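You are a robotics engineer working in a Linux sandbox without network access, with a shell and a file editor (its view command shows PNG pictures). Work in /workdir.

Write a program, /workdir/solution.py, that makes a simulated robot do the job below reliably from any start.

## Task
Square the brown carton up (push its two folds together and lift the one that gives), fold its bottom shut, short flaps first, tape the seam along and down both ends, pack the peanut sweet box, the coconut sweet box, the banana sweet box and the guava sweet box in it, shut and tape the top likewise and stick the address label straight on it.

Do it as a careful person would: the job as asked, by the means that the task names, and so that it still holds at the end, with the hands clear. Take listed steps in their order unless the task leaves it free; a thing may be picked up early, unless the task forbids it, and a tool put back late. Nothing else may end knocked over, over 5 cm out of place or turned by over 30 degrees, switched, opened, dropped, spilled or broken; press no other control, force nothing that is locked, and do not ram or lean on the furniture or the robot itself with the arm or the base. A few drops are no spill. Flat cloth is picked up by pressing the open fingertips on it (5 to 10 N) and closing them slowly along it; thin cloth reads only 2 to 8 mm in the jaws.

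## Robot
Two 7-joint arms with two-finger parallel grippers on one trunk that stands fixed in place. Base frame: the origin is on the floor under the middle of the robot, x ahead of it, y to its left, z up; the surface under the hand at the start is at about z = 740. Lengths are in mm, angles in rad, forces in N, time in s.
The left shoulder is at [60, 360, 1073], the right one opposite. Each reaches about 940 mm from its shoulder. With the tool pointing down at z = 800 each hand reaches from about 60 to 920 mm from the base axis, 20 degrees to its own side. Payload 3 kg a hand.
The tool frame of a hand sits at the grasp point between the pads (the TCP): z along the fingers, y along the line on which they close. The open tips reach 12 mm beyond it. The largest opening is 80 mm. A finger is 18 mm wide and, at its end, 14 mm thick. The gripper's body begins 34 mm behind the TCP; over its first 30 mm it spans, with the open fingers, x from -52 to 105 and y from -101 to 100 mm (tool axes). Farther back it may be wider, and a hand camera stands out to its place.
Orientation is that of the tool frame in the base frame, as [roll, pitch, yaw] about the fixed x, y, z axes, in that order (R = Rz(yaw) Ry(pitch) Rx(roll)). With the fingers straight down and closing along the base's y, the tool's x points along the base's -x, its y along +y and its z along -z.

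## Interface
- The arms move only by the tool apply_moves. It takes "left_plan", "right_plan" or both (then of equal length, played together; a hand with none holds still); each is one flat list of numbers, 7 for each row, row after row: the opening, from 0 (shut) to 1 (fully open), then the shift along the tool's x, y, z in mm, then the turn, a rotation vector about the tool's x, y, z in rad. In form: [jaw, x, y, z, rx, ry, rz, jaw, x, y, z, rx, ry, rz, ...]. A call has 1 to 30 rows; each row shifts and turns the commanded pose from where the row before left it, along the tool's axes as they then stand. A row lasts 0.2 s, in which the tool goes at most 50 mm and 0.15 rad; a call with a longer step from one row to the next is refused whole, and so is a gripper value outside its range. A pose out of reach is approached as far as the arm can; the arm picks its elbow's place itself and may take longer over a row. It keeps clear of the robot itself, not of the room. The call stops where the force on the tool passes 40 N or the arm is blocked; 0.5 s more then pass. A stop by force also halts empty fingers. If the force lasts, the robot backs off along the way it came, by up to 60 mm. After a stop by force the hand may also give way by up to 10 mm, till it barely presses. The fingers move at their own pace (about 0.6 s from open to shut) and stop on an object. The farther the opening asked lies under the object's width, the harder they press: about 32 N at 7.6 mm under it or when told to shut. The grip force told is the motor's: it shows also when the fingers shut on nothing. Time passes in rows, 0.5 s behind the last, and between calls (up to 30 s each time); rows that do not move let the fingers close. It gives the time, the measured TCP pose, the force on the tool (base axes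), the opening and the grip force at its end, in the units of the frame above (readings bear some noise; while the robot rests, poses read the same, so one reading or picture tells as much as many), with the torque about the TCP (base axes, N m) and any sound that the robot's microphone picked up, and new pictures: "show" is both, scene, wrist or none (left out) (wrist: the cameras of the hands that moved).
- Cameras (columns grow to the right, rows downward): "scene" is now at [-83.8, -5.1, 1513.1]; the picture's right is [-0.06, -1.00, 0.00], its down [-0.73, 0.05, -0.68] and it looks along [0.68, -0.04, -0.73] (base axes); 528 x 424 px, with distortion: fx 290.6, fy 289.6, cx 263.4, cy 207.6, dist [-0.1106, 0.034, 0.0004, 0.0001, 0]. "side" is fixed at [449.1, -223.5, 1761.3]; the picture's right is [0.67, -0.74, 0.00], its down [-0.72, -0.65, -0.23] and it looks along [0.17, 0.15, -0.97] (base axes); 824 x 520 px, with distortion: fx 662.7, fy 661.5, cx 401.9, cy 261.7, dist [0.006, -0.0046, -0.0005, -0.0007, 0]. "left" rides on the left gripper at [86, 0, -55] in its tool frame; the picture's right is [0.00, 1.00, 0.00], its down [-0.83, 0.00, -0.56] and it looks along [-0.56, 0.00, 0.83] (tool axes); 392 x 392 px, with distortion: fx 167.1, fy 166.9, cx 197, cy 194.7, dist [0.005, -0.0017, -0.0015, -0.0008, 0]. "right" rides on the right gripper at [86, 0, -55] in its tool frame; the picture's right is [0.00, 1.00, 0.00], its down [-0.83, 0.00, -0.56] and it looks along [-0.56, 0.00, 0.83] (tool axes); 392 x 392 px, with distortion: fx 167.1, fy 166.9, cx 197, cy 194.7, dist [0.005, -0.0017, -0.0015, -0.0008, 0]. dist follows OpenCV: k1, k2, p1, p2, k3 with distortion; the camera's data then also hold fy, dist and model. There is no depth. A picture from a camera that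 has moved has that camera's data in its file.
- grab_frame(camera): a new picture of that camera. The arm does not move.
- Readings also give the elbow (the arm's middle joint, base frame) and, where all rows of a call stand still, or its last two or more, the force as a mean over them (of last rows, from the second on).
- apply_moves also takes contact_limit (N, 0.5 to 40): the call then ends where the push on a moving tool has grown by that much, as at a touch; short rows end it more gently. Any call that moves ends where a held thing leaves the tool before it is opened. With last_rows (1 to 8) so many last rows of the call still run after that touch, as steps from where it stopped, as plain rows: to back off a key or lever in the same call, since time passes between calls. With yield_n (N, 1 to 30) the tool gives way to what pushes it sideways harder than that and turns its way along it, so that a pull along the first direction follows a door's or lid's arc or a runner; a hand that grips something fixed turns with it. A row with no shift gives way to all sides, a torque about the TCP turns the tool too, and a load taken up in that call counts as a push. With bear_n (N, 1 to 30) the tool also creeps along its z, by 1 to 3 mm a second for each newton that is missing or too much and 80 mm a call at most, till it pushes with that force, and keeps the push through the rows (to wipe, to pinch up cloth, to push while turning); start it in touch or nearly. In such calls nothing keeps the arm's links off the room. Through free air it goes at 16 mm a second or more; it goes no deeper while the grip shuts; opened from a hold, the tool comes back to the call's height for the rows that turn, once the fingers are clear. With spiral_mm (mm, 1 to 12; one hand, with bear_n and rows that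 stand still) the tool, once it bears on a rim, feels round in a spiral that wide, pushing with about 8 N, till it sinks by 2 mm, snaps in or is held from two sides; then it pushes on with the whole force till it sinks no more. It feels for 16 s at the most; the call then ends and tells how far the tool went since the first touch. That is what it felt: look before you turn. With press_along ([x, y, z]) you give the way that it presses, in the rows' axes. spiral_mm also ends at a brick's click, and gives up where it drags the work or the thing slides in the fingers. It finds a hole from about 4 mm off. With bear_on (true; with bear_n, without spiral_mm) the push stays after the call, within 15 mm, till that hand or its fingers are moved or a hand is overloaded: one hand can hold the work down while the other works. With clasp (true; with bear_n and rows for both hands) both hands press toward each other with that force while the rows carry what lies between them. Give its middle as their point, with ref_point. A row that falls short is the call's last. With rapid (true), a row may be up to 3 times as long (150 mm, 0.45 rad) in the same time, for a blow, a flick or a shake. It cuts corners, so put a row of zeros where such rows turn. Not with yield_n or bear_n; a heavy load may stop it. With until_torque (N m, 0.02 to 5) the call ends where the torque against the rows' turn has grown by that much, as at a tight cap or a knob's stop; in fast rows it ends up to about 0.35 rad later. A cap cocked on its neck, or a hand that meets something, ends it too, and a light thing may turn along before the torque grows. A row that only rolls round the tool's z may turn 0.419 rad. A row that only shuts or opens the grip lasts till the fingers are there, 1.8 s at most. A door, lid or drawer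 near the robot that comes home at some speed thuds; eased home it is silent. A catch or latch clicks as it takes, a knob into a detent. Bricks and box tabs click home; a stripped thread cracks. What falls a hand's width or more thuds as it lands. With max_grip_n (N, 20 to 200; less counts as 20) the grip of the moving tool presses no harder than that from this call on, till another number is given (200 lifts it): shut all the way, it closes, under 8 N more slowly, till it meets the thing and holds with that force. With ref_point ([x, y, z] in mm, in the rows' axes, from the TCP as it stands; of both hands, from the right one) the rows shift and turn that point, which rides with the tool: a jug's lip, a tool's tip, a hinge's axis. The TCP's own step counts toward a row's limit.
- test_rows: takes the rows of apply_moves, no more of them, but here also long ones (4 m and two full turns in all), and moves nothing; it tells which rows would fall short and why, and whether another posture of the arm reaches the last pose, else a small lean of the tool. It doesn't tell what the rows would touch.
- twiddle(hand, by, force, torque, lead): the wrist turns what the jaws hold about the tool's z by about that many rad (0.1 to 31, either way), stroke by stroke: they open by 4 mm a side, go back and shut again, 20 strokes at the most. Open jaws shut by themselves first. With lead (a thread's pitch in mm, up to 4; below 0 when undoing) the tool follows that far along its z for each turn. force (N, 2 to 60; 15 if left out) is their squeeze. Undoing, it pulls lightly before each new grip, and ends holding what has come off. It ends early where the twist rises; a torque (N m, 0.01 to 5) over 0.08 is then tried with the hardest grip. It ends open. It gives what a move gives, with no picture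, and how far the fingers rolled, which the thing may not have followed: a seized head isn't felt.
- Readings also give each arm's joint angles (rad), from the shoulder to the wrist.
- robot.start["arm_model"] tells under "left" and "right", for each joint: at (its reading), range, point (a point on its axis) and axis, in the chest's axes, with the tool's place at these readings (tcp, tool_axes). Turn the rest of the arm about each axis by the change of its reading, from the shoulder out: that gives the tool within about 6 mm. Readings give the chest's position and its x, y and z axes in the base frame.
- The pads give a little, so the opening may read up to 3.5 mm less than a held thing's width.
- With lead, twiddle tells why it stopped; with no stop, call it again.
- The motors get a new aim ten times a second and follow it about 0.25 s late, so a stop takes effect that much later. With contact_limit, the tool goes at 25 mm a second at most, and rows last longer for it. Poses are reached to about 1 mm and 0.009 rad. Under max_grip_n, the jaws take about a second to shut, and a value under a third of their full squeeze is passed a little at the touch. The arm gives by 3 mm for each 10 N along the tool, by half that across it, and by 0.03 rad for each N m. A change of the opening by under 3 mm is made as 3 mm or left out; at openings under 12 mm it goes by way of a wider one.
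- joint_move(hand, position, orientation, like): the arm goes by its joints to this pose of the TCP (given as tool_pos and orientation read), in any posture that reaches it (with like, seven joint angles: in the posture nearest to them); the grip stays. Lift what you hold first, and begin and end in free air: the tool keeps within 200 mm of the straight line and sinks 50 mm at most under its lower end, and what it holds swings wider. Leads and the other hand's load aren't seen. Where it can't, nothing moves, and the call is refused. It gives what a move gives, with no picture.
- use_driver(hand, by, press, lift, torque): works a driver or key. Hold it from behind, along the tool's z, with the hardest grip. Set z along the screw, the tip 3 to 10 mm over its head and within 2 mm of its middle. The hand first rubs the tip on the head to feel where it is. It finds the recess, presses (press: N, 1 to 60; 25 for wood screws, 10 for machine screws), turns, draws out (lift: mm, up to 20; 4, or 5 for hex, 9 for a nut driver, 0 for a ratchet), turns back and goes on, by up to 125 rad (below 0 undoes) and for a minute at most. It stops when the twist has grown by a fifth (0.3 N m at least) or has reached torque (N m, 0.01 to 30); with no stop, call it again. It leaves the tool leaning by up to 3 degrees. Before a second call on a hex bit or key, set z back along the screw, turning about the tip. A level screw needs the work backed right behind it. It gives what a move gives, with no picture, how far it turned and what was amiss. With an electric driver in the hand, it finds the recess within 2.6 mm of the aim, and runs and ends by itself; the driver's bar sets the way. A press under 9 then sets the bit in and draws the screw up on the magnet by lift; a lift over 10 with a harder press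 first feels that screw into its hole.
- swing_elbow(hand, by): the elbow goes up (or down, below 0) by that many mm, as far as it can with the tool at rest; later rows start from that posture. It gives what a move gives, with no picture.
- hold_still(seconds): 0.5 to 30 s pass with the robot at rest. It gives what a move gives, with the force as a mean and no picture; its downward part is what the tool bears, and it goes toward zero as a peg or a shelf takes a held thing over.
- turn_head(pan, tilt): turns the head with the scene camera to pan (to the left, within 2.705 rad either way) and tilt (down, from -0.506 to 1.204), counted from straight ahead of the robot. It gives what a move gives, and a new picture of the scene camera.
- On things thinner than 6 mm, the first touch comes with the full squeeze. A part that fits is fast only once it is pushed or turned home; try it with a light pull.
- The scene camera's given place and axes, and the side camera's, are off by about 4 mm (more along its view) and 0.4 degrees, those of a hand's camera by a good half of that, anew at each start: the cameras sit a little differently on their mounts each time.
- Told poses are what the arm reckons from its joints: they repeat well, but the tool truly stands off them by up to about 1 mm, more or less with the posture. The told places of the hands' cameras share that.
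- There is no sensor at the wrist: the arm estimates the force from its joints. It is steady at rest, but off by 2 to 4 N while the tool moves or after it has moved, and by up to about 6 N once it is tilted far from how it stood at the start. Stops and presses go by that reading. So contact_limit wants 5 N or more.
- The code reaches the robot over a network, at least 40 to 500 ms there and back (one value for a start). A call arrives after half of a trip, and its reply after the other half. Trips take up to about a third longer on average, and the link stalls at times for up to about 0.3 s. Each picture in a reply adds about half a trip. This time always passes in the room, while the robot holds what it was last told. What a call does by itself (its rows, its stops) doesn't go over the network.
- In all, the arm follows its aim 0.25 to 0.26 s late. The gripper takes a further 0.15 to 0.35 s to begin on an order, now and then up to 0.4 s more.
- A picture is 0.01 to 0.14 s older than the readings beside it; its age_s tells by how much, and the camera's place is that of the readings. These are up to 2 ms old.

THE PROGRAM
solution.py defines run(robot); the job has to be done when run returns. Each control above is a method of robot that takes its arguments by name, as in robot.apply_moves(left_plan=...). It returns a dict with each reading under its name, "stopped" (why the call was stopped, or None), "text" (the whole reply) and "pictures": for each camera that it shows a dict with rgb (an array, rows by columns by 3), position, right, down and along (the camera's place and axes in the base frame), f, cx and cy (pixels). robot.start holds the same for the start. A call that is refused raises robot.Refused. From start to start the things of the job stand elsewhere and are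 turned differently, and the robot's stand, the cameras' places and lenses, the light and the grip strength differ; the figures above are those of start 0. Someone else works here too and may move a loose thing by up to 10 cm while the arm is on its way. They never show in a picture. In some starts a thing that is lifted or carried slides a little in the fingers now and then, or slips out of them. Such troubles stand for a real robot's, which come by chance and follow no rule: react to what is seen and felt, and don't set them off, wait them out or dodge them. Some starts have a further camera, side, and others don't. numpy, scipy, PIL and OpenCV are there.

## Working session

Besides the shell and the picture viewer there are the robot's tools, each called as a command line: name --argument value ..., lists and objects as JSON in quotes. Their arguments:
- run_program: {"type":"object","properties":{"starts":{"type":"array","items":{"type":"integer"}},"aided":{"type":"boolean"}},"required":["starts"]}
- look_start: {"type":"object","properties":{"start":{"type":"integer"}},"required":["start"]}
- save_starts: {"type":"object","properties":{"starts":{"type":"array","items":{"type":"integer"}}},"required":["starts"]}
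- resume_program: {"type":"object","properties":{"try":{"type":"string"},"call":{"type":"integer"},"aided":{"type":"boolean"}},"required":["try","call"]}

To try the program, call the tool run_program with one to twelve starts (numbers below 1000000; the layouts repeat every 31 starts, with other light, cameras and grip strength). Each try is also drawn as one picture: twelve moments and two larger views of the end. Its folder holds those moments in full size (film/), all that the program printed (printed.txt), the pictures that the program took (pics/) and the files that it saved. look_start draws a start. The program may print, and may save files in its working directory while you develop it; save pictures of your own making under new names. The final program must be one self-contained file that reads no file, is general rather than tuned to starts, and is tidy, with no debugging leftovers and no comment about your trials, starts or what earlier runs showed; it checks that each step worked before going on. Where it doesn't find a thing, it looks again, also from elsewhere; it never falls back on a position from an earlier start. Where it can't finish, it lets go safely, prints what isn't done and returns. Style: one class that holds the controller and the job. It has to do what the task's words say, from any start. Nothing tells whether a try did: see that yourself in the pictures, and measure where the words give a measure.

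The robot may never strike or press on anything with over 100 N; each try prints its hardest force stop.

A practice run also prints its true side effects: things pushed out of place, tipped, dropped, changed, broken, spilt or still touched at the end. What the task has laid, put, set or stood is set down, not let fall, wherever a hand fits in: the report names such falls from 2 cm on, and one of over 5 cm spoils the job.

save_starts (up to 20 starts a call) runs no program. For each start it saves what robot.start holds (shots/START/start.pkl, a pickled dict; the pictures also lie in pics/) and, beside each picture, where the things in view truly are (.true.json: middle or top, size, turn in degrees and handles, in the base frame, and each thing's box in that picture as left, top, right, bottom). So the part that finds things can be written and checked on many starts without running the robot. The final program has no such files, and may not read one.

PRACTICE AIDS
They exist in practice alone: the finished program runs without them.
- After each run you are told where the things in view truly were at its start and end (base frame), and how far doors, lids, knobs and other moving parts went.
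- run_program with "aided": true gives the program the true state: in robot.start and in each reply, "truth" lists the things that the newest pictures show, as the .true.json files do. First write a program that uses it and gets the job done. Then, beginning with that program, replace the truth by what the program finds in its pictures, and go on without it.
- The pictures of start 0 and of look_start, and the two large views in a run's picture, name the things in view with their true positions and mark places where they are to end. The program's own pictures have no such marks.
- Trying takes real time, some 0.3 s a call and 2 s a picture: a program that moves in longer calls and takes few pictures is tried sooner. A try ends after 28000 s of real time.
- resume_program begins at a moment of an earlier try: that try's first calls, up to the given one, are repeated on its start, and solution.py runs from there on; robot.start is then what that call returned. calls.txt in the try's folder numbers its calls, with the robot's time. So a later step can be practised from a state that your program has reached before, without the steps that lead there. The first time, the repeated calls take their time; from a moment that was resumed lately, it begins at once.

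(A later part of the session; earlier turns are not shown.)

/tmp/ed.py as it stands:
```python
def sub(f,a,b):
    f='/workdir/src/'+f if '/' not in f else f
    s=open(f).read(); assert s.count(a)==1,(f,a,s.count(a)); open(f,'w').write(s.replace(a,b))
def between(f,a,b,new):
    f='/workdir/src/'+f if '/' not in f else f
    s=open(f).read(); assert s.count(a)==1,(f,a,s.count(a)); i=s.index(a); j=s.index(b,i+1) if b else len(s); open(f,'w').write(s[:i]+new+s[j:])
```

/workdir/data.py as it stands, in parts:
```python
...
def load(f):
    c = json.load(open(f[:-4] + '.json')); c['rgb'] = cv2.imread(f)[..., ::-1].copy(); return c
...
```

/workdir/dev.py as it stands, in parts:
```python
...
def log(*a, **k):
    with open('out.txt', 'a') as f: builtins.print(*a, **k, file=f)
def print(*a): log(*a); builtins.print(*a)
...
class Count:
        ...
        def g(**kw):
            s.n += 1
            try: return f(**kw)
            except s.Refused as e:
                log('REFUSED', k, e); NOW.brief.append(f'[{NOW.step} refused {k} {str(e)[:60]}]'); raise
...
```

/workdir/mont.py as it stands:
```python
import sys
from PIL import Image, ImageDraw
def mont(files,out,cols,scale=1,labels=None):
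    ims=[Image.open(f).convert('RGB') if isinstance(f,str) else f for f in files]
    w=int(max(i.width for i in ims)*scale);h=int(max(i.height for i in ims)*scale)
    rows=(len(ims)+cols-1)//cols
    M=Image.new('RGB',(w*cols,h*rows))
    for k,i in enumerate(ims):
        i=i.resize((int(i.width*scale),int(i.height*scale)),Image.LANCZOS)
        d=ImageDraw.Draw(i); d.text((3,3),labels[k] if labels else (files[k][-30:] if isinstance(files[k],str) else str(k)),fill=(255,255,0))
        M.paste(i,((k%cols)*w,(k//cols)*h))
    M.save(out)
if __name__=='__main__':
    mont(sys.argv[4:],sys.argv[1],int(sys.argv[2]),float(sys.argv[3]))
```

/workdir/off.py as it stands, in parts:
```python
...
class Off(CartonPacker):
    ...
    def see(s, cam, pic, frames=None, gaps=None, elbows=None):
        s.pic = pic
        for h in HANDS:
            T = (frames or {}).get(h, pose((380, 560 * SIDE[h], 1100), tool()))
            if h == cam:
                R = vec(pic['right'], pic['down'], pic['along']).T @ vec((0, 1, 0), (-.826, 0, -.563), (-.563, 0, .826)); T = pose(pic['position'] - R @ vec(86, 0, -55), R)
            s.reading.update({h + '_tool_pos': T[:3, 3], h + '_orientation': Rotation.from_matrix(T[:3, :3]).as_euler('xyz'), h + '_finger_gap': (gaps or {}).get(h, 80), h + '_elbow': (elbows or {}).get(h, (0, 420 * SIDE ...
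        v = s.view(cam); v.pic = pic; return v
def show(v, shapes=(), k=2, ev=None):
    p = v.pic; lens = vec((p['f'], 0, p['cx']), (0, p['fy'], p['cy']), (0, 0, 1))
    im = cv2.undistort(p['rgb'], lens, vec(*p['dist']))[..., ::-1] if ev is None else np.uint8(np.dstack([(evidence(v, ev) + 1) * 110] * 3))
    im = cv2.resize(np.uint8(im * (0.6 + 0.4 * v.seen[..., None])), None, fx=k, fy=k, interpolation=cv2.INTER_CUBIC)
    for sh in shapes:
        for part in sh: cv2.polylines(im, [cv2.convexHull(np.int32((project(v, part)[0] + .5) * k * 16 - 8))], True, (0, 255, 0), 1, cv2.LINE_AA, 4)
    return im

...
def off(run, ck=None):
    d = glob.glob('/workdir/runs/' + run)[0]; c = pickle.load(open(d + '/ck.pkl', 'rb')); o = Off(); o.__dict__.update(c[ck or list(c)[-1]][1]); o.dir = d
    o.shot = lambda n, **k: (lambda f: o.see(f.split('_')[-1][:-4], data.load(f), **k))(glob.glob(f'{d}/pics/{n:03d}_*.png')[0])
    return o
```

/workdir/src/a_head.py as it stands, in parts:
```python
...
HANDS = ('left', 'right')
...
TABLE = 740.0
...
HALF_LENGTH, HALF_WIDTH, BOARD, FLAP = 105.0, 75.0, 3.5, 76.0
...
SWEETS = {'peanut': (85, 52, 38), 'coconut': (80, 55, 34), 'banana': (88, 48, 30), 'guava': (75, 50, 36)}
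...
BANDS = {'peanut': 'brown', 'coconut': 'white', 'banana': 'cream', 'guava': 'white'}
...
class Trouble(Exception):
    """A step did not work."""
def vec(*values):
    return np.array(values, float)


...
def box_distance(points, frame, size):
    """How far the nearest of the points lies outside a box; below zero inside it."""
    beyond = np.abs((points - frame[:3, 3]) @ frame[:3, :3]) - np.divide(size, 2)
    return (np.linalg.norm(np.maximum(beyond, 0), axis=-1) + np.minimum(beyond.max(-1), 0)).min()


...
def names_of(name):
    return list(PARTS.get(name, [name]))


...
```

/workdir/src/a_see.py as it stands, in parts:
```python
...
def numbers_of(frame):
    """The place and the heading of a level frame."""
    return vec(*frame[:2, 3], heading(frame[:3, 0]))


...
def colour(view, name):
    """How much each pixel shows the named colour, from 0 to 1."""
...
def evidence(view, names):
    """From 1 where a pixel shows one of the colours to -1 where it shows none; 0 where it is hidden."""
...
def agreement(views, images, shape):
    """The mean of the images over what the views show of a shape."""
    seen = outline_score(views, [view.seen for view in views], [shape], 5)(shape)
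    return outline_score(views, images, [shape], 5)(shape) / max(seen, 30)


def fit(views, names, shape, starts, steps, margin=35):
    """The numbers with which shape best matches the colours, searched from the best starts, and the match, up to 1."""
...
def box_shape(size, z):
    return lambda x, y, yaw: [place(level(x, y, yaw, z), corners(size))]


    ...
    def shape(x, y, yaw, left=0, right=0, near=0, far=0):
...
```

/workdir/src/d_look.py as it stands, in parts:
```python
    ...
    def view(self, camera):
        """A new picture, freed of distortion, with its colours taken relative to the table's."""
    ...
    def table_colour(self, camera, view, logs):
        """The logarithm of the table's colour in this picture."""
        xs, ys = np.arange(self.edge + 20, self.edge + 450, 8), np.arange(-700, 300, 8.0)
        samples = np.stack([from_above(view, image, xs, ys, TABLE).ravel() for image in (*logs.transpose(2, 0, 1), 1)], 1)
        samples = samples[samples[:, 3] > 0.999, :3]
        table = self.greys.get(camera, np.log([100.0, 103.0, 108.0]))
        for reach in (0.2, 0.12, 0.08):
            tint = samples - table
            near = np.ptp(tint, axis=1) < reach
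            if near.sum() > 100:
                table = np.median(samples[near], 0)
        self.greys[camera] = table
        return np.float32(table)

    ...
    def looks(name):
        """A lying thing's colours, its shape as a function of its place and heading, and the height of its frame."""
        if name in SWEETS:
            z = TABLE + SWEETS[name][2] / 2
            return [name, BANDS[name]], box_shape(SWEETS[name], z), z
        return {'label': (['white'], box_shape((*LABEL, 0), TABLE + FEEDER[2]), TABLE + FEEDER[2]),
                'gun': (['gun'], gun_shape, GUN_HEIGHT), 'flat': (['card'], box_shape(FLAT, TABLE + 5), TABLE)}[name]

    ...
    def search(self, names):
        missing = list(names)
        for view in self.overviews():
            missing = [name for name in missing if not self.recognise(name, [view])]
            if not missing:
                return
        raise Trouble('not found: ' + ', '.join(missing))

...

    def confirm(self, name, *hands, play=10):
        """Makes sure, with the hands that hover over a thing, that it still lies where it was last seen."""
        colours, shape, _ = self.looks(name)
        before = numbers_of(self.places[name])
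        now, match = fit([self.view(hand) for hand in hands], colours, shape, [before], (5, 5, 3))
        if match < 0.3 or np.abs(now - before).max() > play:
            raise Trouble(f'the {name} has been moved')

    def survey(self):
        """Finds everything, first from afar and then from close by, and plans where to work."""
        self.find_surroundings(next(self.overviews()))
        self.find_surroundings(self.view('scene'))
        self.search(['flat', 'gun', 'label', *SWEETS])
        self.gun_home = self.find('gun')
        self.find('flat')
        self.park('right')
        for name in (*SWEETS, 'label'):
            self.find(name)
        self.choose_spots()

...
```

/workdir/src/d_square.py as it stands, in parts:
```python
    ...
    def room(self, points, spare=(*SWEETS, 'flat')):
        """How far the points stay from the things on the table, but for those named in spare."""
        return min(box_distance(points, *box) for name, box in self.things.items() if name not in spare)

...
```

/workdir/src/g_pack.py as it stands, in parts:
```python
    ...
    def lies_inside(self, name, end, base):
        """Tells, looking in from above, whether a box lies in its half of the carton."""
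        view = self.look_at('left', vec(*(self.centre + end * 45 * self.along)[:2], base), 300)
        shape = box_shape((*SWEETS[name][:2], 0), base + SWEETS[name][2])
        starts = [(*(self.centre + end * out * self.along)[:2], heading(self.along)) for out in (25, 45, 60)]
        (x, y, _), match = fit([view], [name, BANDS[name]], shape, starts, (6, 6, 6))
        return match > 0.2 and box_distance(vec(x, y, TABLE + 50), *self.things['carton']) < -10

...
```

```bash
cd /workdir; ls runs/104_start110/pics/*.png | wc -l; ls runs/104_start110/pics/*.png | tail -50 | xargs -n1 basename | tr '\n' ' '; echo; grep -n -E "grab_frame|turn_head" runs/104_start110/calls.txt | tail -22; head -5 runs/104_start110/calls.txt
```

```text
144
567_right.png 581_right.png 585_right.png 604_right.png 605_right.png 638_right.png 639_right.png 643_right.png 661_left.png 662_right.png 665_right.png 699_left.png 700_right.png 716_left.png 717_right.png 720_left.png 723_left.png 726_left.png 735_right.png 751_left.png 754_left.png 757_left.png 760_left.png 769_right.png 785_left.png 788_left.png 791_left.png 794_left.png 819_left.png 820_right.png 823_left.png 826_left.png 829_left.png 833_left.png 842_right.png 857_left.png 865_left.png 866_right.png 887_left.png 888_right.png 913_left.png 914_right.png 917_right.png 930_right.png 933_right.png 953_right.png 954_right.png 986_right.png 987_right.png 992_right.png 
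858:858 1259.2 s grab_frame
859:859 1259.6 s grab_frame
862:862 1264.6 s grab_frame
875:875 1284.3 s grab_frame
878:878 1287.4 s grab_frame
897:897 1310.2 s grab_frame
898:898 1310.6 s grab_frame
930:930 1364.8 s grab_frame
931:931 1365.1 s grab_frame
935:935 1375.0 s grab_frame
952:952 1401.7 s grab_frame
953:953 1402.1 s grab_frame
956:956 1406.9 s grab_frame
962:962 1415.3 s grab_frame
965:965 1419.7 s grab_frame
968:968 1422.6 s grab_frame
977:977 1435.6 s grab_frame
990:990 1454.0 s grab_frame
998:998 1467.5 s grab_frame
999:999 1467.8 s grab_frame
1004:1004 1474.8 s grab_frame
1019:1019 1500.0 s grab_frame
1 0.2 s test_rows
2 3.9 s apply_moves
3 5.3 s turn_head
4 5.6 s grab_frame
5 6.0 s grab_frame
```

```bash
cd /workdir; cat > pic.py <<'E'
"""pic.py run call [call..]: picture files taken by these calls"""
import sys,glob,json,re
def at(run, call):
    d=glob.glob('/workdir/runs/'+run)[0]
    lines=[l.split() for l in open(d+'/calls.txt') if l.split() and l.split()[0].isdigit()]
    k=sum(1 for l in lines if int(l[0])<=call and l[3] in('grab_frame','turn_head'))
    fs=sorted([f for f in glob.glob(d+'/pics/*.png') if not f.split('/')[-1].startswith('000')], key=lambda f:int(f.split('/')[-1].split('_')[0]))
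    return fs[k-1]
if __name__=='__main__': print(*[at(sys.argv[1],int(c)) for c in sys.argv[2:]])
E
python3 pic.py 104_start110 700 733 771 804;  python3 pic.py 104_start118 459 499 532; grep -c -E "grab_frame|turn_head" runs/104_start110/calls.txt; python3 mont.py v/m.png 3 1 $(python3 pic.py 104_start110 733 771 804) $(python3 pic.py 104_start118 459 499 532)
```

```text
/workdir/runs/104_start110/pics/751_left.png /workdir/runs/104_start110/pics/785_left.png /workdir/runs/104_start110/pics/823_left.png /workdir/runs/104_start110/pics/857_left.png
/workdir/runs/104_start118/pics/502_left.png /workdir/runs/104_start118/pics/543_left.png /workdir/runs/104_start118/pics/577_left.png
140
```

View /workdir/v/m.png

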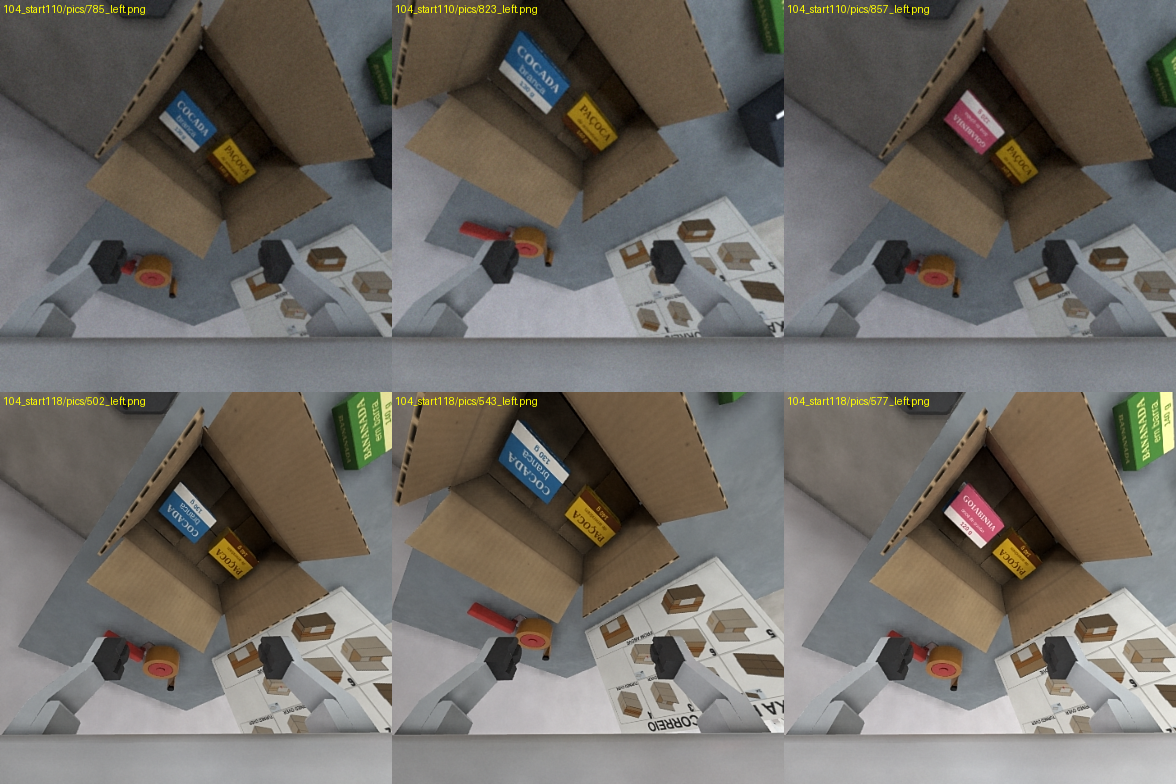

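```bash
cd /workdir; for d in runs/09[0-9]_* runs/10[0-9]_*; do grep -A2 -h "TROUBLE.*\(left the tool\|slid in\)" $d/out.txt 2>/dev/null | awk -v d=${d##*/} 'BEGIN{ORS=""} /TROUBLE/{print "\n" d, $2, $3, substr($0, index($0,$4), 60)} /^ +(left|right)/{print " | " $1, $2,$3,$4,$5}'; done | cut -c1-250; echo; grep -h "MOVED" runs/10[14]_*/out.txt | grep -v "tilt 0$" | grep -v "tilt None" | cut -c1-170 | head -40
```

```text
091_start71 tape 281 stopped in row 4 (right hand): the held thing left the tool;
093_start65 479 put_gun_down:1155<tape:1214 stopped in row 11 (right hand): the held thing left the tool | left [ 430.2 340.3 1060.3] | right [ 633.5 -476.1 1047.7]
098_start88 435 take_gun:1160<take_gun:1660 stopped in row 7 (right hand): the held thing left the tool | left [ 433.8 -256.9 934.9] | right [ 620.4 -486.3 944.3]
099_start88 447 <lambda>:548<retreat:551 stopped in row 3 (right hand): the held thing left the tool | left [ 427.5 -255.1 1000.7] | right [ 637.6 -535.3 982.3]
101_start106 52 set_down:1405<set_aside:1428 stopped in row 12 (left hand): the held thing left the tool | left [518.4 175.1 839.7] [0.393, | right [ 429.9 -459.7 1060.2]
101_start108 355 take_gun:1213<take_gun:1683 stopped in row 6 (right hand): the held thing left the tool | left [ 471.7 -226.6 936. | right [ 667.4 -594.9 808.8]
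101_start109 517 put_sweet:1449<pack:1475 stopped in row 19 (left hand): the held thing left the tool | left [ 563.8 -29.8 1019.5] | right [ 501.6 -392.9 1141.5]
101_start95 546 take_sweet:1400<pack:1472 stopped in row 6 (left hand): the held thing left the tool | left [679.8 254.6 832.4] [0.316, | right [ 533.6 -338.7 1141.1]
104_start110 276 take_gun:1226<take_gun:1717 the tape gun has slid in the fingers | left [ 516.4 -197.9 932.1] | right [ 631.9 -477.6 1149.6]
104_start110 291 put_gun_down:1252<retreat:556 stopped in row 7 (right hand): the held thing left the tool | left [ 508.7 -196.6 1000.2] | right [ 659.6 -611.6 817.9]
104_start110 348 run_tape:1277<run_tape:1720 stopped in row 5 (right hand): the held thing left the tool | left [ 511.7 -198. 935.5] | right [ 673.4 -344.9 1152.5]
104_start110 746 take_sweet:1409<pack:1481 stopped in row 6 (left hand): the held thing left the tool | left [687.3 74.9 827.6] [0.503, | right [ 500. -389.6 1140.5]
104_start111 114 take_sweet:1409<set_aside:1435 stopped in row 7 (left hand): the held thing left the tool | left [732.7 203.5 840.1] [0.559, | right [ 430.3 -459.6 1060.3]
104_start111 331 run_tape:1277<run_tape:1720 stopped in row 6 (right hand): the held thing left the tool | left [ 539.6 -162. 935.3] | right [ 683.4 -338.8 1151.1]
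104_start111 533 tape:1315<persist:1597 the tape gun has slid in the fingers | left [ 430.5 339.7 1060.5] | right [ 429.7 -459.7 1058.9]
104_start114 365 take_gun:1222<take_gun:1717 stopped in row 7 (right hand): the held thing left the tool | left [ 479.2 -229.4 935.2] | right [ 574.1 -613.9 806.9]
104_start114 468 put_gun_down:1252<tape:1311 stopped in row 28 (right hand): the held thing left the tool | left [ 429.9 339.9 1060.1] | right [ 561.8 -519. 862.4]
104_start116 287 run_tape:1277<run_tape:1720 stopped in row 4 (right hand): the held thing left the tool | left [ 552.1 -151.3 935.4] | right [ 667.8 -385. 1150.8]
104_start117 713 take_gun:1222<take_gun:1717 stopped in row 28 (right hand): the held thing left the tool | left [ 446.7 -182.4 860.8] | right [ 560.3 -434.5 935.8]
104_start118 475 take_sweet:1409<set_aside:1435 stopped in row 6 (left hand): the held thing left the tool | left [570.9 62.5 828.8] [0.902, | right [ 492.6 -387.5 1141.3]
104_start119 417 tape:1315<persist:1597 the tape gun has slid in the fingers | left [ 429.8 339.9 1059.6] | right [ 431.1 -459.9 1059.6]
104_start119 528 tape:1315<persist:1597 the tape gun has slid in the fingers | left [ 430.4 340. 1060.2] | right [ 430.2 -460.1 1059.7]
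104_start119 685 tape:1315<persist:1597 the tape gun has slid in the fingers | left [ 430.4 339.8 1060. | right [ 430.2 -460.1 1060.1]

  MOVED brown carton [568. -42. 748.]@131.0 -> [569. -89. 745.]@133.4 yaw -89.0 tilt 1
  MOVED peanut sweet box [ 605. -194.  803.]@641.8 -> [ 606. -197.  783.]@644.6 yaw -180.0 tilt 34
  MOVED coconut sweet box [ 527. -192.  806.]@695.5 -> [ 530. -196.  787.]@698.3 yaw 179.0 tilt 32
  MOVED brown carton [ 611. -165.  746.]@116.4 -> [ 610. -212.  744.]@118.4 yaw -91.0 tilt 1
  MOVED peanut sweet box [ 603. -195.  803.]@549.5 -> [ 605. -199.  783.]@551.9 yaw 179.0 tilt 34
  MOVED coconut sweet box [ 527. -192.  805.]@593.9 -> [ 530. -196.  785.]@596.2 yaw 179.0 tilt 35
  MOVED brown carton [ 602. -224.  743.]@282.2 -> [ 602. -271.  743.]@284.8 yaw -89.0 tilt 1
  MOVED peanut sweet box [ 651. -151.  802.]@615.8 -> [ 652. -155.  783.]@618.1 yaw 0.0 tilt 34
  MOVED coconut sweet box [ 573. -150.  805.]@657.9 -> [ 576. -155.  786.]@660.1 yaw -180.0 tilt 33
  MOVED red tape gun [ 650. -471.  927.]@642.6 -> [ 708. -574.  789.]@649.6 yaw -28.0 tilt 8
  MOVED brown carton [ 531. -147.  810.]@704.6 -> [ 532. -149.  792.]@707.1 yaw 0.0 tilt 90
  MOVED peanut sweet box [ 579. -228.  803.]@775.3 -> [ 581. -231.  784.]@777.8 yaw -180.0 tilt 37
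  MOVED coconut sweet box [ 493. -226.  807.]@822.7 -> [ 496. -230.  785.]@825.3 yaw 180.0 tilt 32
  MOVED red tape gun [ 650. -470.  927.]@1154.2 -> [ 707. -575.  788.]@1161.1 yaw -28.0 tilt 7
  MOVED peanut sweet box [ 613. -197.  805.]@634.6 -> [ 614. -200.  784.]@636.9 yaw 1.0 tilt 34
  MOVED peanut sweet box [ 617. -194.  803.]@624.3 -> [ 618. -197.  784.]@626.5 yaw 1.0 tilt 35
  MOVED coconut sweet box [ 537. -190.  806.]@741.9 -> [ 541. -193.  787.]@744.1 yaw -179.0 tilt 33
  MOVED brown carton [ 586. -164.  748.]@187.4 -> [ 589. -211.  745.]@189.3 yaw -86.0 tilt 2
  MOVED brown carton [605. -72. 804.]@536.1 -> [604. -72. 792.]@538.4 yaw 0.0 tilt 90
  MOVED peanut sweet box [ 644. -146.  802.]@601.5 -> [ 645. -149.  783.]@603.8 yaw 0.0 tilt 34
  MOVED coconut sweet box [ 567. -144.  804.]@643.3 -> [ 570. -147.  785.]@645.6 yaw 0.0 tilt 33
  MOVED brown carton [ 542. -284.  746.]@120.2 -> [ 546. -331.  744.]@122.2 yaw -86.0 tilt 1
  MOVED red tape gun [ 655. -582.  827.]@518.7 -> [ 706. -669.  770.]@522.5 yaw 31.0 tilt 1
  MOVED peanut sweet box [ 587. -240.  803.]@645.0 -> [ 588. -243.  784.]@647.4 yaw -179.0 tilt 34
  MOVED coconut sweet box [ 508. -241.  805.]@689.1 -> [ 511. -245.  785.]@691.5 yaw 0.0 tilt 33
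  MOVED brown carton [ 599. -224.  744.]@159.1 -> [ 599. -271.  743.]@161.3 yaw -90.0 tilt 1
  MOVED peanut sweet box [ 610. -194.  803.]@993.5 -> [ 612. -197.  784.]@996.1 yaw 0.0 tilt 34
  MOVED coconut sweet box [ 532. -193.  806.]@1042.8 -> [ 534. -197.  786.]@1045.3 yaw 0.0 tilt 33
  MOVED peanut sweet box [ 641. -165.  803.]@1119.3 -> [ 642. -169.  783.]@1122.2 yaw 0.0 tilt 34
  MOVED coconut sweet box [ 562. -163.  805.]@1171.0 -> [ 565. -167.  786.]@1173.9 yaw -180.0 tilt 33
  MOVED brown carton [ 610. -203.  747.]@396.3 -> [ 611. -251.  744.]@398.1 yaw -90.0 tilt 1
  MOVED peanut sweet box [ 613. -190.  801.]@570.6 -> [ 615. -193.  784.]@572.8 yaw 0.0 tilt 35
  MOVED coconut sweet box [ 532. -186.  805.]@611.8 -> [ 535. -190.  785.]@614.0 yaw 0.0 tilt 33
  MOVED brown carton [ 570. -109.  792.]@978.6 -> [ 572. -125.  792.]@980.5 yaw 0.0 tilt 90
  MOVED brown carton [ 562. -203.  744.]@282.7 -> [ 564. -250.  743.]@285.0 yaw -86.0 tilt 1
  MOVED red tape gun [ 650. -470.  929.]@704.1 -> [ 565. -511.  786.]@710.9 yaw -7.0 tilt 90
  MOVED brown carton [ 658. -184.  746.]@119.2 -> [ 657. -231.  743.]@121.3 yaw -91.0 tilt 1
  MOVED red tape gun [ 649. -469. 1106.]@None -> [ 809. -359.  789.]@410.0 yaw -170.0 tilt 90
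  MOVED brown carton [441. -45. 745.]@268.4 -> [443. -92. 744.]@271.0 yaw -88.0 tilt 1
  MOVED peanut sweet box [ 549. -182.  801.]@839.1 -> [ 549. -186.  783.]@842.1 yaw 180.0 tilt 34
```

```bash
cd /workdir; for r in 104_start114 104_start116 101_start106; do grep -E "see gun|TROUBLE" runs/$r/out.txt | cut -c1-120 | sed -n '1,22p'; echo; done
```

```text
  #9 see gun True 0.80 [ 633.7 -625.6] 17.5 err [9.7 4.4] -0.5
  #12 see gun True 0.93 [ 628.5 -629.4] 18.0 err [4.5 0.6] -0.0
  #344 see gun True 0.95 [ 624.9 -630.4] 17.8 err [ 0.9 -0.4] -0.2
TROUBLE 365 take_gun:1222<take_gun:1717 stopped in row 7 (right hand): the held thing left the tool
  #388 see gun True 0.97 [ 610.6 -595.1] 2.8 err [ 0.6 -0.1] -0.2
TROUBLE 468 put_gun_down:1252<tape:1311 stopped in row 28 (right hand): the held thing left the tool
  #491 see gun False 1.00 [ 610.6 -595.1] 2.8 err [ 45.6 -84.1] 9.8
  #495 see gun False 0.28 [ 610.6 -595.1] 2.8 err [ 45.6 -84.1] 9.8
  #497 see gun False 0.29 [ 610.6 -595.1] 2.8 err [ 45.6 -84.1] 9.8
  #499 see gun False 0.24 [ 610.6 -595.1] 2.8 err [ 45.6 -84.1] 9.8
  #504 see gun False 0.00 [ 610.6 -595.1] 2.8 err [ 45.6 -84.1] 9.8
  #509 see gun False 0.00 [ 610.6 -595.1] 2.8 err [ 45.6 -84.1] 9.8
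  #514 see gun False 0.00 [ 610.6 -595.1] 2.8 err [ 45.6 -84.1] 9.8
  #519 see gun False 0.63 [ 610.6 -595.1] 2.8 err [ 45.6 -84.1] 9.8
  #524 see gun False 0.08 [ 610.6 -595.1] 2.8 err [ 45.6 -84.1] 9.8
  #529 see gun False 0.82 [ 610.6 -595.1] 2.8 err [ 45.6 -84.1] 9.8
  #534 see gun False 0.86 [ 610.6 -595.1] 2.8 err [ 45.6 -84.1] 9.8
  #539 see gun False 0.07 [ 610.6 -595.1] 2.8 err [ 45.6 -84.1] 9.8
TROUBLE 539 search:724<find:736 not found: gun
  #562 see gun False 0.98 [ 610.6 -595.1] 2.8 err [ 45.6 -84.1] 9.8
  #566 see gun False 0.27 [ 610.6 -595.1] 2.8 err [ 45.6 -84.1] 9.8
  #568 see gun False 0.29 [ 610.6 -595.1] 2.8 err [ 45.6 -84.1] 9.8

  #9 see gun True 0.76 [ 803.6 -610.4] 34.9 
  #12 see gun True 0.97 [ 798.3 -603.7] 35.2 err [-1.7 -0.7] 0.2
  #223 see gun True 0.95 [ 798.3 -605.5] 35.1 err [-1.7 -2.5] 0.1
  #226 see gun True 0.96 [ 798.9 -605.2] 35.2 err [-1.1 -2.2] 0.2
  #244 see gun True 0.95 [ 768.2 -596.2] 35.0 err [-0.8 -3.2] 0.0
TROUBLE 287 run_tape:1277<run_tape:1720 stopped in row 4 (right hand): the held thing left the tool
  #312 see gun False -0.31 [ 768.2 -596.2] 35.0 err [ -40.8 -237.2] 25.0
  #316 see gun False -0.45 [ 768.2 -596.2] 35.0 err [ -40.8 -237.2] 25.0
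  #318 see gun False -0.38 [ 768.2 -596.2] 35.0 err [ -40.8 -237.2] 25.0
  #320 see gun False -0.31 [ 768.2 -596.2] 35.0 err [ -40.8 -237.2] 25.0
  #325 see gun False 0.35 [ 768.2 -596.2] 35.0 err [ -40.8 -237.2] 25.0
  #330 see gun False 0.00 [ 768.2 -596.2] 35.0 err [ -40.8 -237.2] 25.0
  #335 see gun False 0.18 [ 768.2 -596.2] 35.0 err [ -40.8 -237.2] 25.0
  #340 see gun False 0.15 [ 768.2 -596.2] 35.0 err [ -40.8 -237.2] 25.0
  #345 see gun False -0.14 [ 768.2 -596.2] 35.0 err [ -40.8 -237.2] 25.0
  #350 see gun False -0.06 [ 768.2 -596.2] 35.0 err [ -40.8 -237.2] 25.0
  #355 see gun False 0.13 [ 768.2 -596.2] 35.0 err [ -40.8 -237.2] 25.0
  #360 see gun False -0.01 [ 768.2 -596.2] 35.0 err [ -40.8 -237.2] 25.0
TROUBLE 360 search:724<find:736 not found: gun
  #383 see gun False -0.33 [ 768.2 -596.2] 35.0 err [ -40.8 -237.2] 25.0
  #387 see gun False -0.31 [ 768.2 -596.2] 35.0 err [ -40.8 -237.2] 25.0
  #389 see gun False -0.35 [ 768.2 -596.2] 35.0 err [ -40.8 -237.2] 25.0

  #9 see gun True 0.77 [ 758.7 -683.9] 6.1 
  #12 see gun True 0.93 [ 773.9 -688.9] 5.5 err [2.9 0.1] -0.5
TROUBLE 52 set_down:1405<set_aside:1428 stopped in row 12 (left hand): the held thing left the tool
  #326 see gun True 0.93 [ 771.2 -688.7] 5.6 err [0.2 0.3] -0.4
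  #329 see gun True 0.95 [ 771.8 -688.7] 5.6 err [0.8 0.3] -0.4
TROUBLE 338 bear:505<press:523 stopped in row 2 (right hand): the force on the tool passed its limit at 40 N 
  #353 see gun True 0.95 [ 769.3 -722.4] 5.8 err [ 0.3 -0.4] -0.2
  #371 see gun True 0.94 [ 728.9 -668.9] 5.5 err [0.9 0.1] -0.5
TROUBLE 418 run_tape:1268<run_tape:1686 stopped in row 13 (right hand): the force on the tool passed its limit at 40 N 
  #457 see gun False 0.00 [ 728.9 -668.9] 5.5 
  #461 see gun False -0.37 [ 728.9 -668.9] 5.5 
  #463 see gun False -0.33 [ 728.9 -668.9] 5.5 
  #465 see gun False -0.41 [ 728.9 -668.9] 5.5 
  #470 see gun False -1.00 [ 728.9 -668.9] 5.5 
  #475 see gun False -0.77 [ 728.9 -668.9] 5.5 
  #480 see gun False -0.72 [ 728.9 -668.9] 5.5 
  #485 see gun False -0.49 [ 728.9 -668.9] 5.5 
  #491 see gun True 0.53 [ 987.1 -139.6] 24.9 
  #494 see gun False 0.00 [ 987.1 -139.6] 24.9 err [84.1 48.4] 19.9
  #498 see gun False -0.37 [ 987.1 -139.6] 24.9 err [84.1 48.4] 19.9
  #500 see gun False -0.34 [ 987.1 -139.6] 24.9 err [84.1 48.4] 19.9
  #502 see gun False -0.36 [ 987.1 -139.6] 24.9 err [84.1 48.4] 19.9
```

```bash
cd /workdir; python3 mont.py v/m.png 3 1.15 $(python3 pic.py 104_start114 491 529 534 495) $(python3 pic.py 104_start116 312 360 ); python3 pic.py 104_start114 491 529 534 495;  python3 pic.py 104_start116 312 360
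```

```text
/workdir/runs/104_start114/pics/538_right.png /workdir/runs/104_start114/pics/574_right.png /workdir/runs/104_start114/pics/580_right.png /workdir/runs/104_start114/pics/542_scene.png
/workdir/runs/104_start116/pics/349_right.png /workdir/runs/104_start116/pics/396_right.png
```

View /workdir/v/m.png

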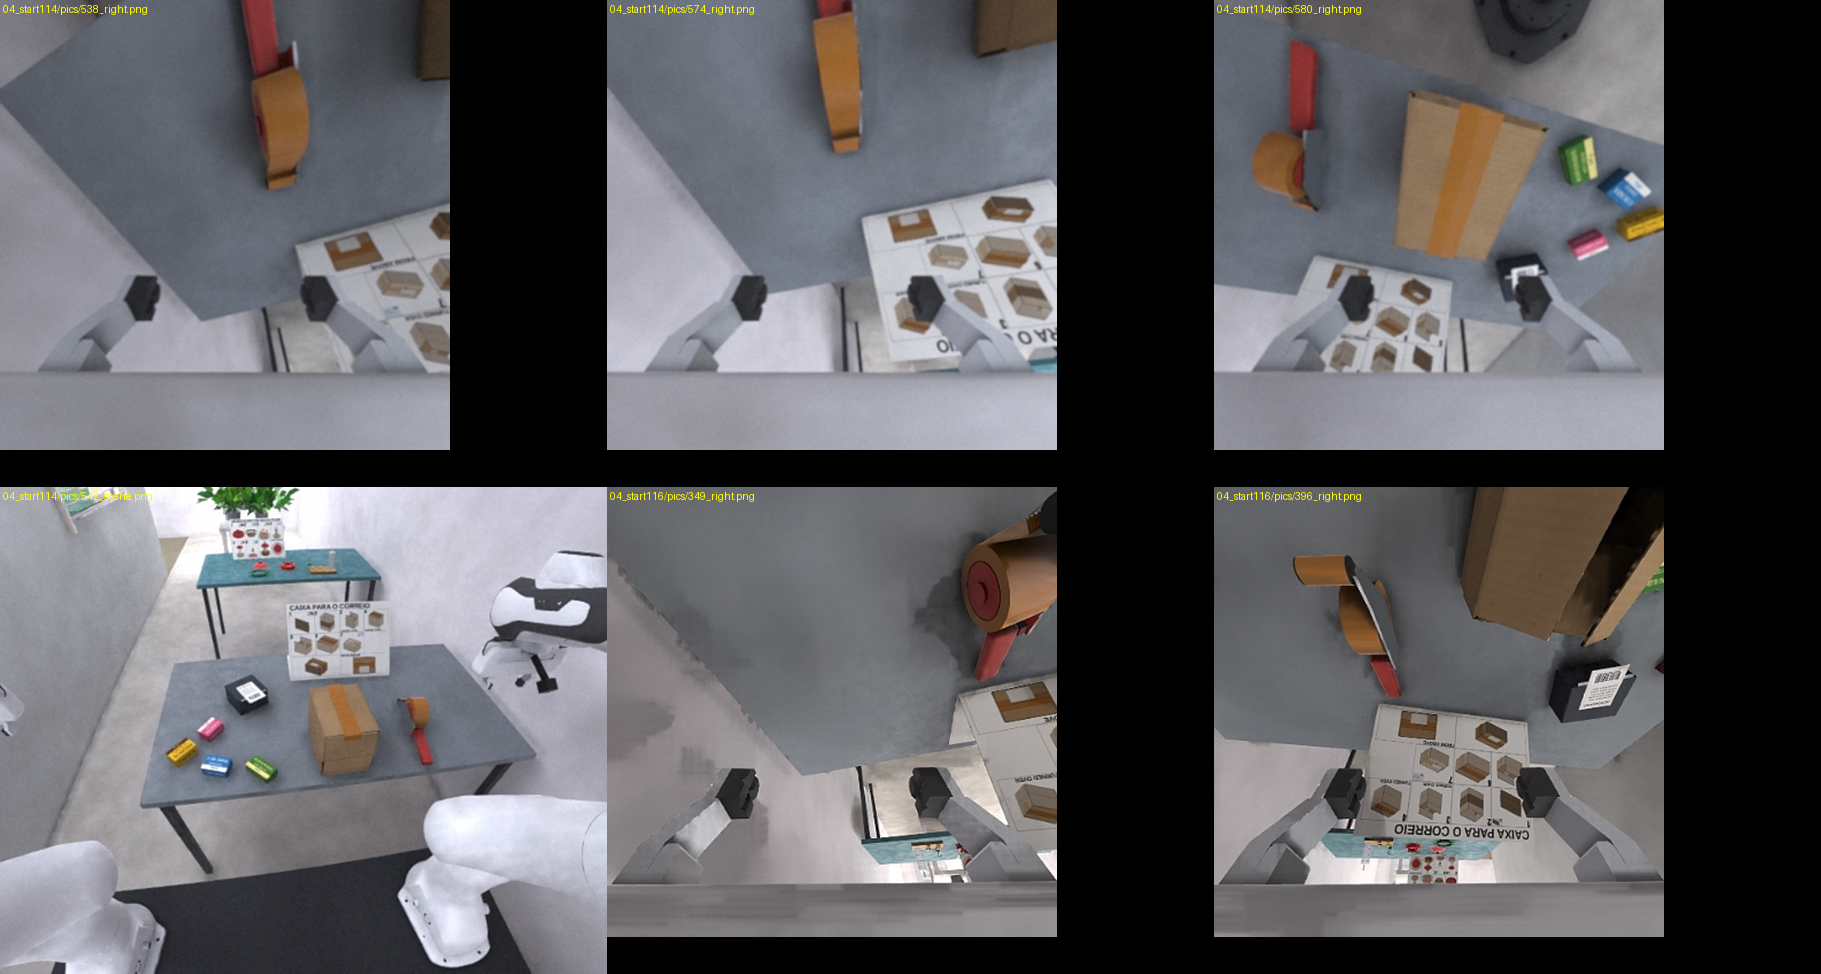

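```bash
cd /workdir; python3 - <<'E'
exec(open('/tmp/ed.py').read())
sub('d_look.py', "table = self.greys.get(camera, np.log([100.0, 103.0, 108.0]))", "table = self.greys[camera] if camera in self.greys else np.median(samples, 0)")
E
cat > /tmp/t_inside.py <<'E'
exec(open('/workdir/off.py').read())
from pic import at
import os
rows=[]
for d in sorted(glob.glob('/workdir/runs/10[14]_*')):
    run=os.path.basename(d); ck=pickle.load(open(d+'/ck.pkl','rb'))
    for l in open(d+'/out.txt'):
        m=re.match(r'\s+#(\d+) lies_inside\S+ (\w+) \[(.*)\] (\S+)',l)
        if not m: continue
        n,name,nums,match=int(m[1]),m[2],np.array(m[3].split(),float),float(m[4])
        o=off(run,name); f=at(run,n); v=o.see('left',data.load(f))
        i=list(SWEETS).index(name); base=TABLE+2*BOARD+(list(SWEETS.values())[i-2][2] if i>1 else 0)
        sh=box_shape((*SWEETS[name][:2],0),base+SWEETS[name][2])(*nums)
        rows.append((name,run,n,match,agreement([v],[colour(v,name)*v.seen],sh)))
for name in SWEETS: print(name,' '.join(f'{r[3]:.2f}/{r[4]:.2f}' for r in rows if r[0]==name))
E
python3 /tmp/t_inside.py; cat data.py
```

```text
peanut 0.95/0.39 0.99/0.82 1.00/0.92 0.99/0.84 0.99/0.91 0.99/0.91 0.99/0.89 0.99/0.82 0.99/0.91 0.99/0.91 0.92/0.83 0.99/0.83 0.97/0.42 0.99/0.88 0.95/0.68
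coconut 0.64/0.58 0.90/0.59 0.84/0.55 0.70/0.56 -0.79/0.00 0.57/0.55 0.90/0.63 0.81/0.69 0.70/0.62 0.79/0.56 0.83/0.55 0.69/0.64 0.85/0.58 0.56/0.60 0.85/0.56
banana 0.99/0.52 0.99/0.52 0.99/0.48 0.99/0.47 0.99/0.50 0.99/0.50 0.98/0.77 0.60/0.00 1.00/0.50 0.99/0.69 0.99/0.66 0.43/0.00 0.99/0.46 0.98/0.73
guava 0.95/0.77 0.97/0.75 0.97/0.67 0.96/0.75 0.95/0.74 -0.44/0.00 0.97/0.75 0.97/0.82 0.95/0.65 0.97/0.75 0.96/0.72 0.98/0.65 0.97/0.75 0.96/0.75 0.97/0.75
import glob, json, cv2, numpy as np
def load(f):
    c = json.load(open(f[:-4] + '.json')); c['rgb'] = cv2.imread(f)[..., ::-1].copy(); return c
def survey_sets(run='079'):
    for d in sorted(glob.glob(f'/workdir/runs/{run}_*'), key=lambda d: int(d.split('start')[1])):
        yield int(d.split('start')[1]), json.load(open(d + '/truth.json')), [(f.split('_')[-1][:-4], load(f)) for f in sorted(glob.glob(d + '/pics/*.png')) if '/000_' not in f]
```

```bash
cd /workdir; for d in runs/09[5-9]_* runs/10[0-9]_*; do grep -h -B3 "TROUBLE.*has been moved" $d/out.txt 2>/dev/null | grep -E "confirm|MOVED" | sed "s/^/${d##*/} /" | sed -E 's/:[0-9]+//g' | cut -c1-130; done | grep -v TROUBLE
```

```text
104_start110   #433 confirm<grip_gun gun [-0.9 -0.7 -0.3] 0.96
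104_start110   #436 confirm<grip_gun gun [  7.3 -13.7 -25.9] 0.99
104_start110   #465 confirm<grip_gun gun [-0.8 -0.4 -0.2] 0.96
104_start110   #468 confirm<grip_gun gun [  7.5 -14.8 -27.4] 0.99
104_start115   MOVED peanut sweet box [607. 300. 819.]@62.5 -> [607. 300. 759.]@65.0 yaw 0.0 tilt 0
104_start115   #67 confirm<drag guava [   4.8 -101.9   22. ] 0.99
104_start115   #96 confirm<drag guava [   5.6 -103.3   19.6] 1.00
104_start115   #125 confirm<drag guava [  5.1 -98.9  18.7] 0.92
104_start115   #155 confirm<drag guava [  3.  -94.   27.7] 0.92
104_start115   #184 confirm<drag guava [   1.6 -103.    28.9] 0.99
104_start117   #571 confirm<take_sweet guava [-0.7  1.7 -0.1] 0.97
104_start117   MOVED guava sweet box [424. 241. 758.]@None -> [467. 314. 758.]@984.3 yaw -139.0 tilt 0
104_start117   #574 confirm<take_sweet guava [-130.4  114.8  -11.1] -0.99
104_start118   #695 confirm<take_label white [ 7.6 -2.  -0.9] 0.95
104_start118   #698 confirm<take_label white [12.7 -2.9 -0.6] 0.77
104_start118   #725 confirm<take_label white [ 8.  -2.3 -1.1] 0.95
104_start118   #728 confirm<take_label white [10.8 -2.6 -1.3] 0.76
104_start118   #755 confirm<take_label white [ 7.6 -2.  -1.3] 0.96
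104_start118   #758 confirm<take_label white [11.7 -2.7 -0.3] 0.75
104_start118   #785 confirm<take_label white [ 8.  -2.1 -0.6] 0.96
104_start118   #788 confirm<take_label white [11.1 -2.6 -1. ] 0.75
104_start118   #815 confirm<take_label white [ 7.8 -2.2 -1.4] 0.97
104_start118   #818 confirm<take_label white [12.5 -3.3 -0.7] 0.76
104_start120   MOVED peanut sweet box [545.  35. 759.]@None -> [554.  15. 759.]@48.0 yaw 92.0 tilt 0
104_start120   MOVED peanut sweet box [554.  15. 759.]@48.0 -> [569. -17. 759.]@None yaw 93.0 tilt 0
104_start120   #43 confirm<take_sweet peanut [ 24.7 -53.6  -0.1] 0.84
```

```bash
cd /workdir; python3 - <<'E'
exec(open('/tmp/ed.py').read())
between('d_look.py', "    def confirm(self", "    def survey(self)", '''    def confirm(self, name, *hands, play=10):
        """Makes sure, with the hands that hover over a thing and have it in plain sight, that it still lies where it was last seen."""
        (colours, shape, _), frame = self.looks(name), self.places[name]
        views = [view for view in map(self.view, hands) if self.room(np.linspace(view.position, frame[:3, 3], 30), names_of(name)) > 10]
        before = numbers_of(frame)
        still = agreement(views, [evidence(view, colours) for view in views], shape(*before))
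        now, match = fit(views, colours, shape, [before], (5, 5, 3))
        if still < -0.2 or (np.abs(now - before).max() > play and still < match - 0.15):
            raise Trouble(f'the {name} has been moved')

''')
sub('g_pack.py', '''        (x, y, _), match = fit([view], [name, BANDS[name]], shape, starts, (6, 6, 6))
        return match > 0.2 and box_distance(vec(x, y, TABLE + 50), *self.things['carton']) < -10''',
'''        found, _ = fit([view], [name, BANDS[name]], shape, starts, (6, 6, 6))
        share = agreement([view], [colour(view, name) * view.seen], shape(*found))
        return share > 0.2 and box_distance(vec(*found[:2], TABLE + 50), *self.things['carton']) < -10''')
E
cat > /tmp/t_conf.py <<'E'
exec(open('/workdir/off.py').read())
from pic import at
import os
def state(run,n):
    for l in open(f'/workdir/runs/{run}/log.txt'):
        if l.startswith(f'{n} '): last=l
    return {h:float(g) for h,g in zip(HANDS,re.findall(r' g([\d.]+) ',last))}
for run in ('104_start110','104_start115','104_start117','104_start118','104_start120'):
    d='/workdir/runs/'+run; ck=pickle.load(open(d+'/ck.pkl','rb')); L=open(d+'/out.txt').read().split('\n'); k=0
    for l in L:
        if l.startswith('TROUBLE'):
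            k+=1
            m=re.search(r'the (\w+) has been moved',l)
            if not m: continue
            n,name=int(l.split()[1]),m[1]; o=off(run,f'trouble{k}'); f=at(run,n); cam=f.split('_')[-1][:-4]
            v=o.see(cam,data.load(f),gaps=state(run,n)); colours,shape,_=o.looks(name); fr=o.places[name]; b=numbers_of(fr)
            now,match=fit([v],colours,shape,[b],(5,5,3))
            print(run,n,name,'sight %.0f'%o.room(np.linspace(v.position,fr[:3,3],30),names_of(name)),'still %.2f match %.2f'%(agreement([v],[evidence(v,colours)],shape(*b)),match),now-b)
            if name=='label' and n==698 or name=='gun' and n==436: cv2.imwrite(f'v/c_{name}.png',show(v,[shape(*b)]))
E
python3 /tmp/t_conf.py; grep "see label" runs/104_start118/out.txt | head -5;  python3 mont.py v/m.png 2 1 v/c_label.png v/c_gun.png
```

```text
104_start110 436 gun sight 78 still 0.88 match 0.89 [-0.091 -0.652 -2.511]
104_start110 468 gun sight 84 still 0.89 match 0.89 [ 0.377 -1.154 -3.659]
104_start115 67 guava sight -7 still -0.98 match -1.00 [ 120.    -206.667   20.   ]
104_start115 96 guava sight -8 still -0.97 match -1.00 [ 120.    -206.667   20.   ]
104_start115 125 guava sight -7 still -0.98 match -1.00 [ 120.    -206.667   20.   ]
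104_start115 155 guava sight -7 still -0.98 match -1.00 [ 120.    -206.667   20.   ]
104_start115 184 guava sight -7 still -0.98 match -1.00 [ 120.    -206.667   20.   ]
104_start117 574 guava sight 164 still -0.79 match -1.00 [-125.556  120.556   12.333]
104_start118 698 label sight 172 still 0.31 match 0.64 [ 8.219 -3.085 -1.397]
104_start118 728 label sight 172 still 0.33 match 0.67 [10.669 -2.946 -2.094]
104_start118 758 label sight 172 still 0.32 match 0.69 [12.564 -3.214 -0.544]
104_start118 788 label sight 172 still 0.33 match 0.68 [11.39  -2.662 -0.762]
104_start118 818 label sight 172 still 0.31 match 0.67 [11.44  -3.082 -1.216]
104_start120 43 peanut sight 95 still -0.50 match 0.84 [ 24.679 -53.606  -0.005]
  #9 see label True 0.91 [718.  184.4] 0.3 err [3.  7.4] 0.3
  #32 see label True 0.89 [713.1 176.5] -0.0 err [-1.9 -0.5] -0.0
  #692 see label True 0.92 [713.1 176.5] -0.1 err [-1.9 -0.5] -0.1
  #722 see label True 0.92 [713.  176.5] -0.1 err [-2.  -0.5] -0.1
  #752 see label True 0.91 [713.1 176.6] -0.0 err [-1.9 -0.4] -0.0
```

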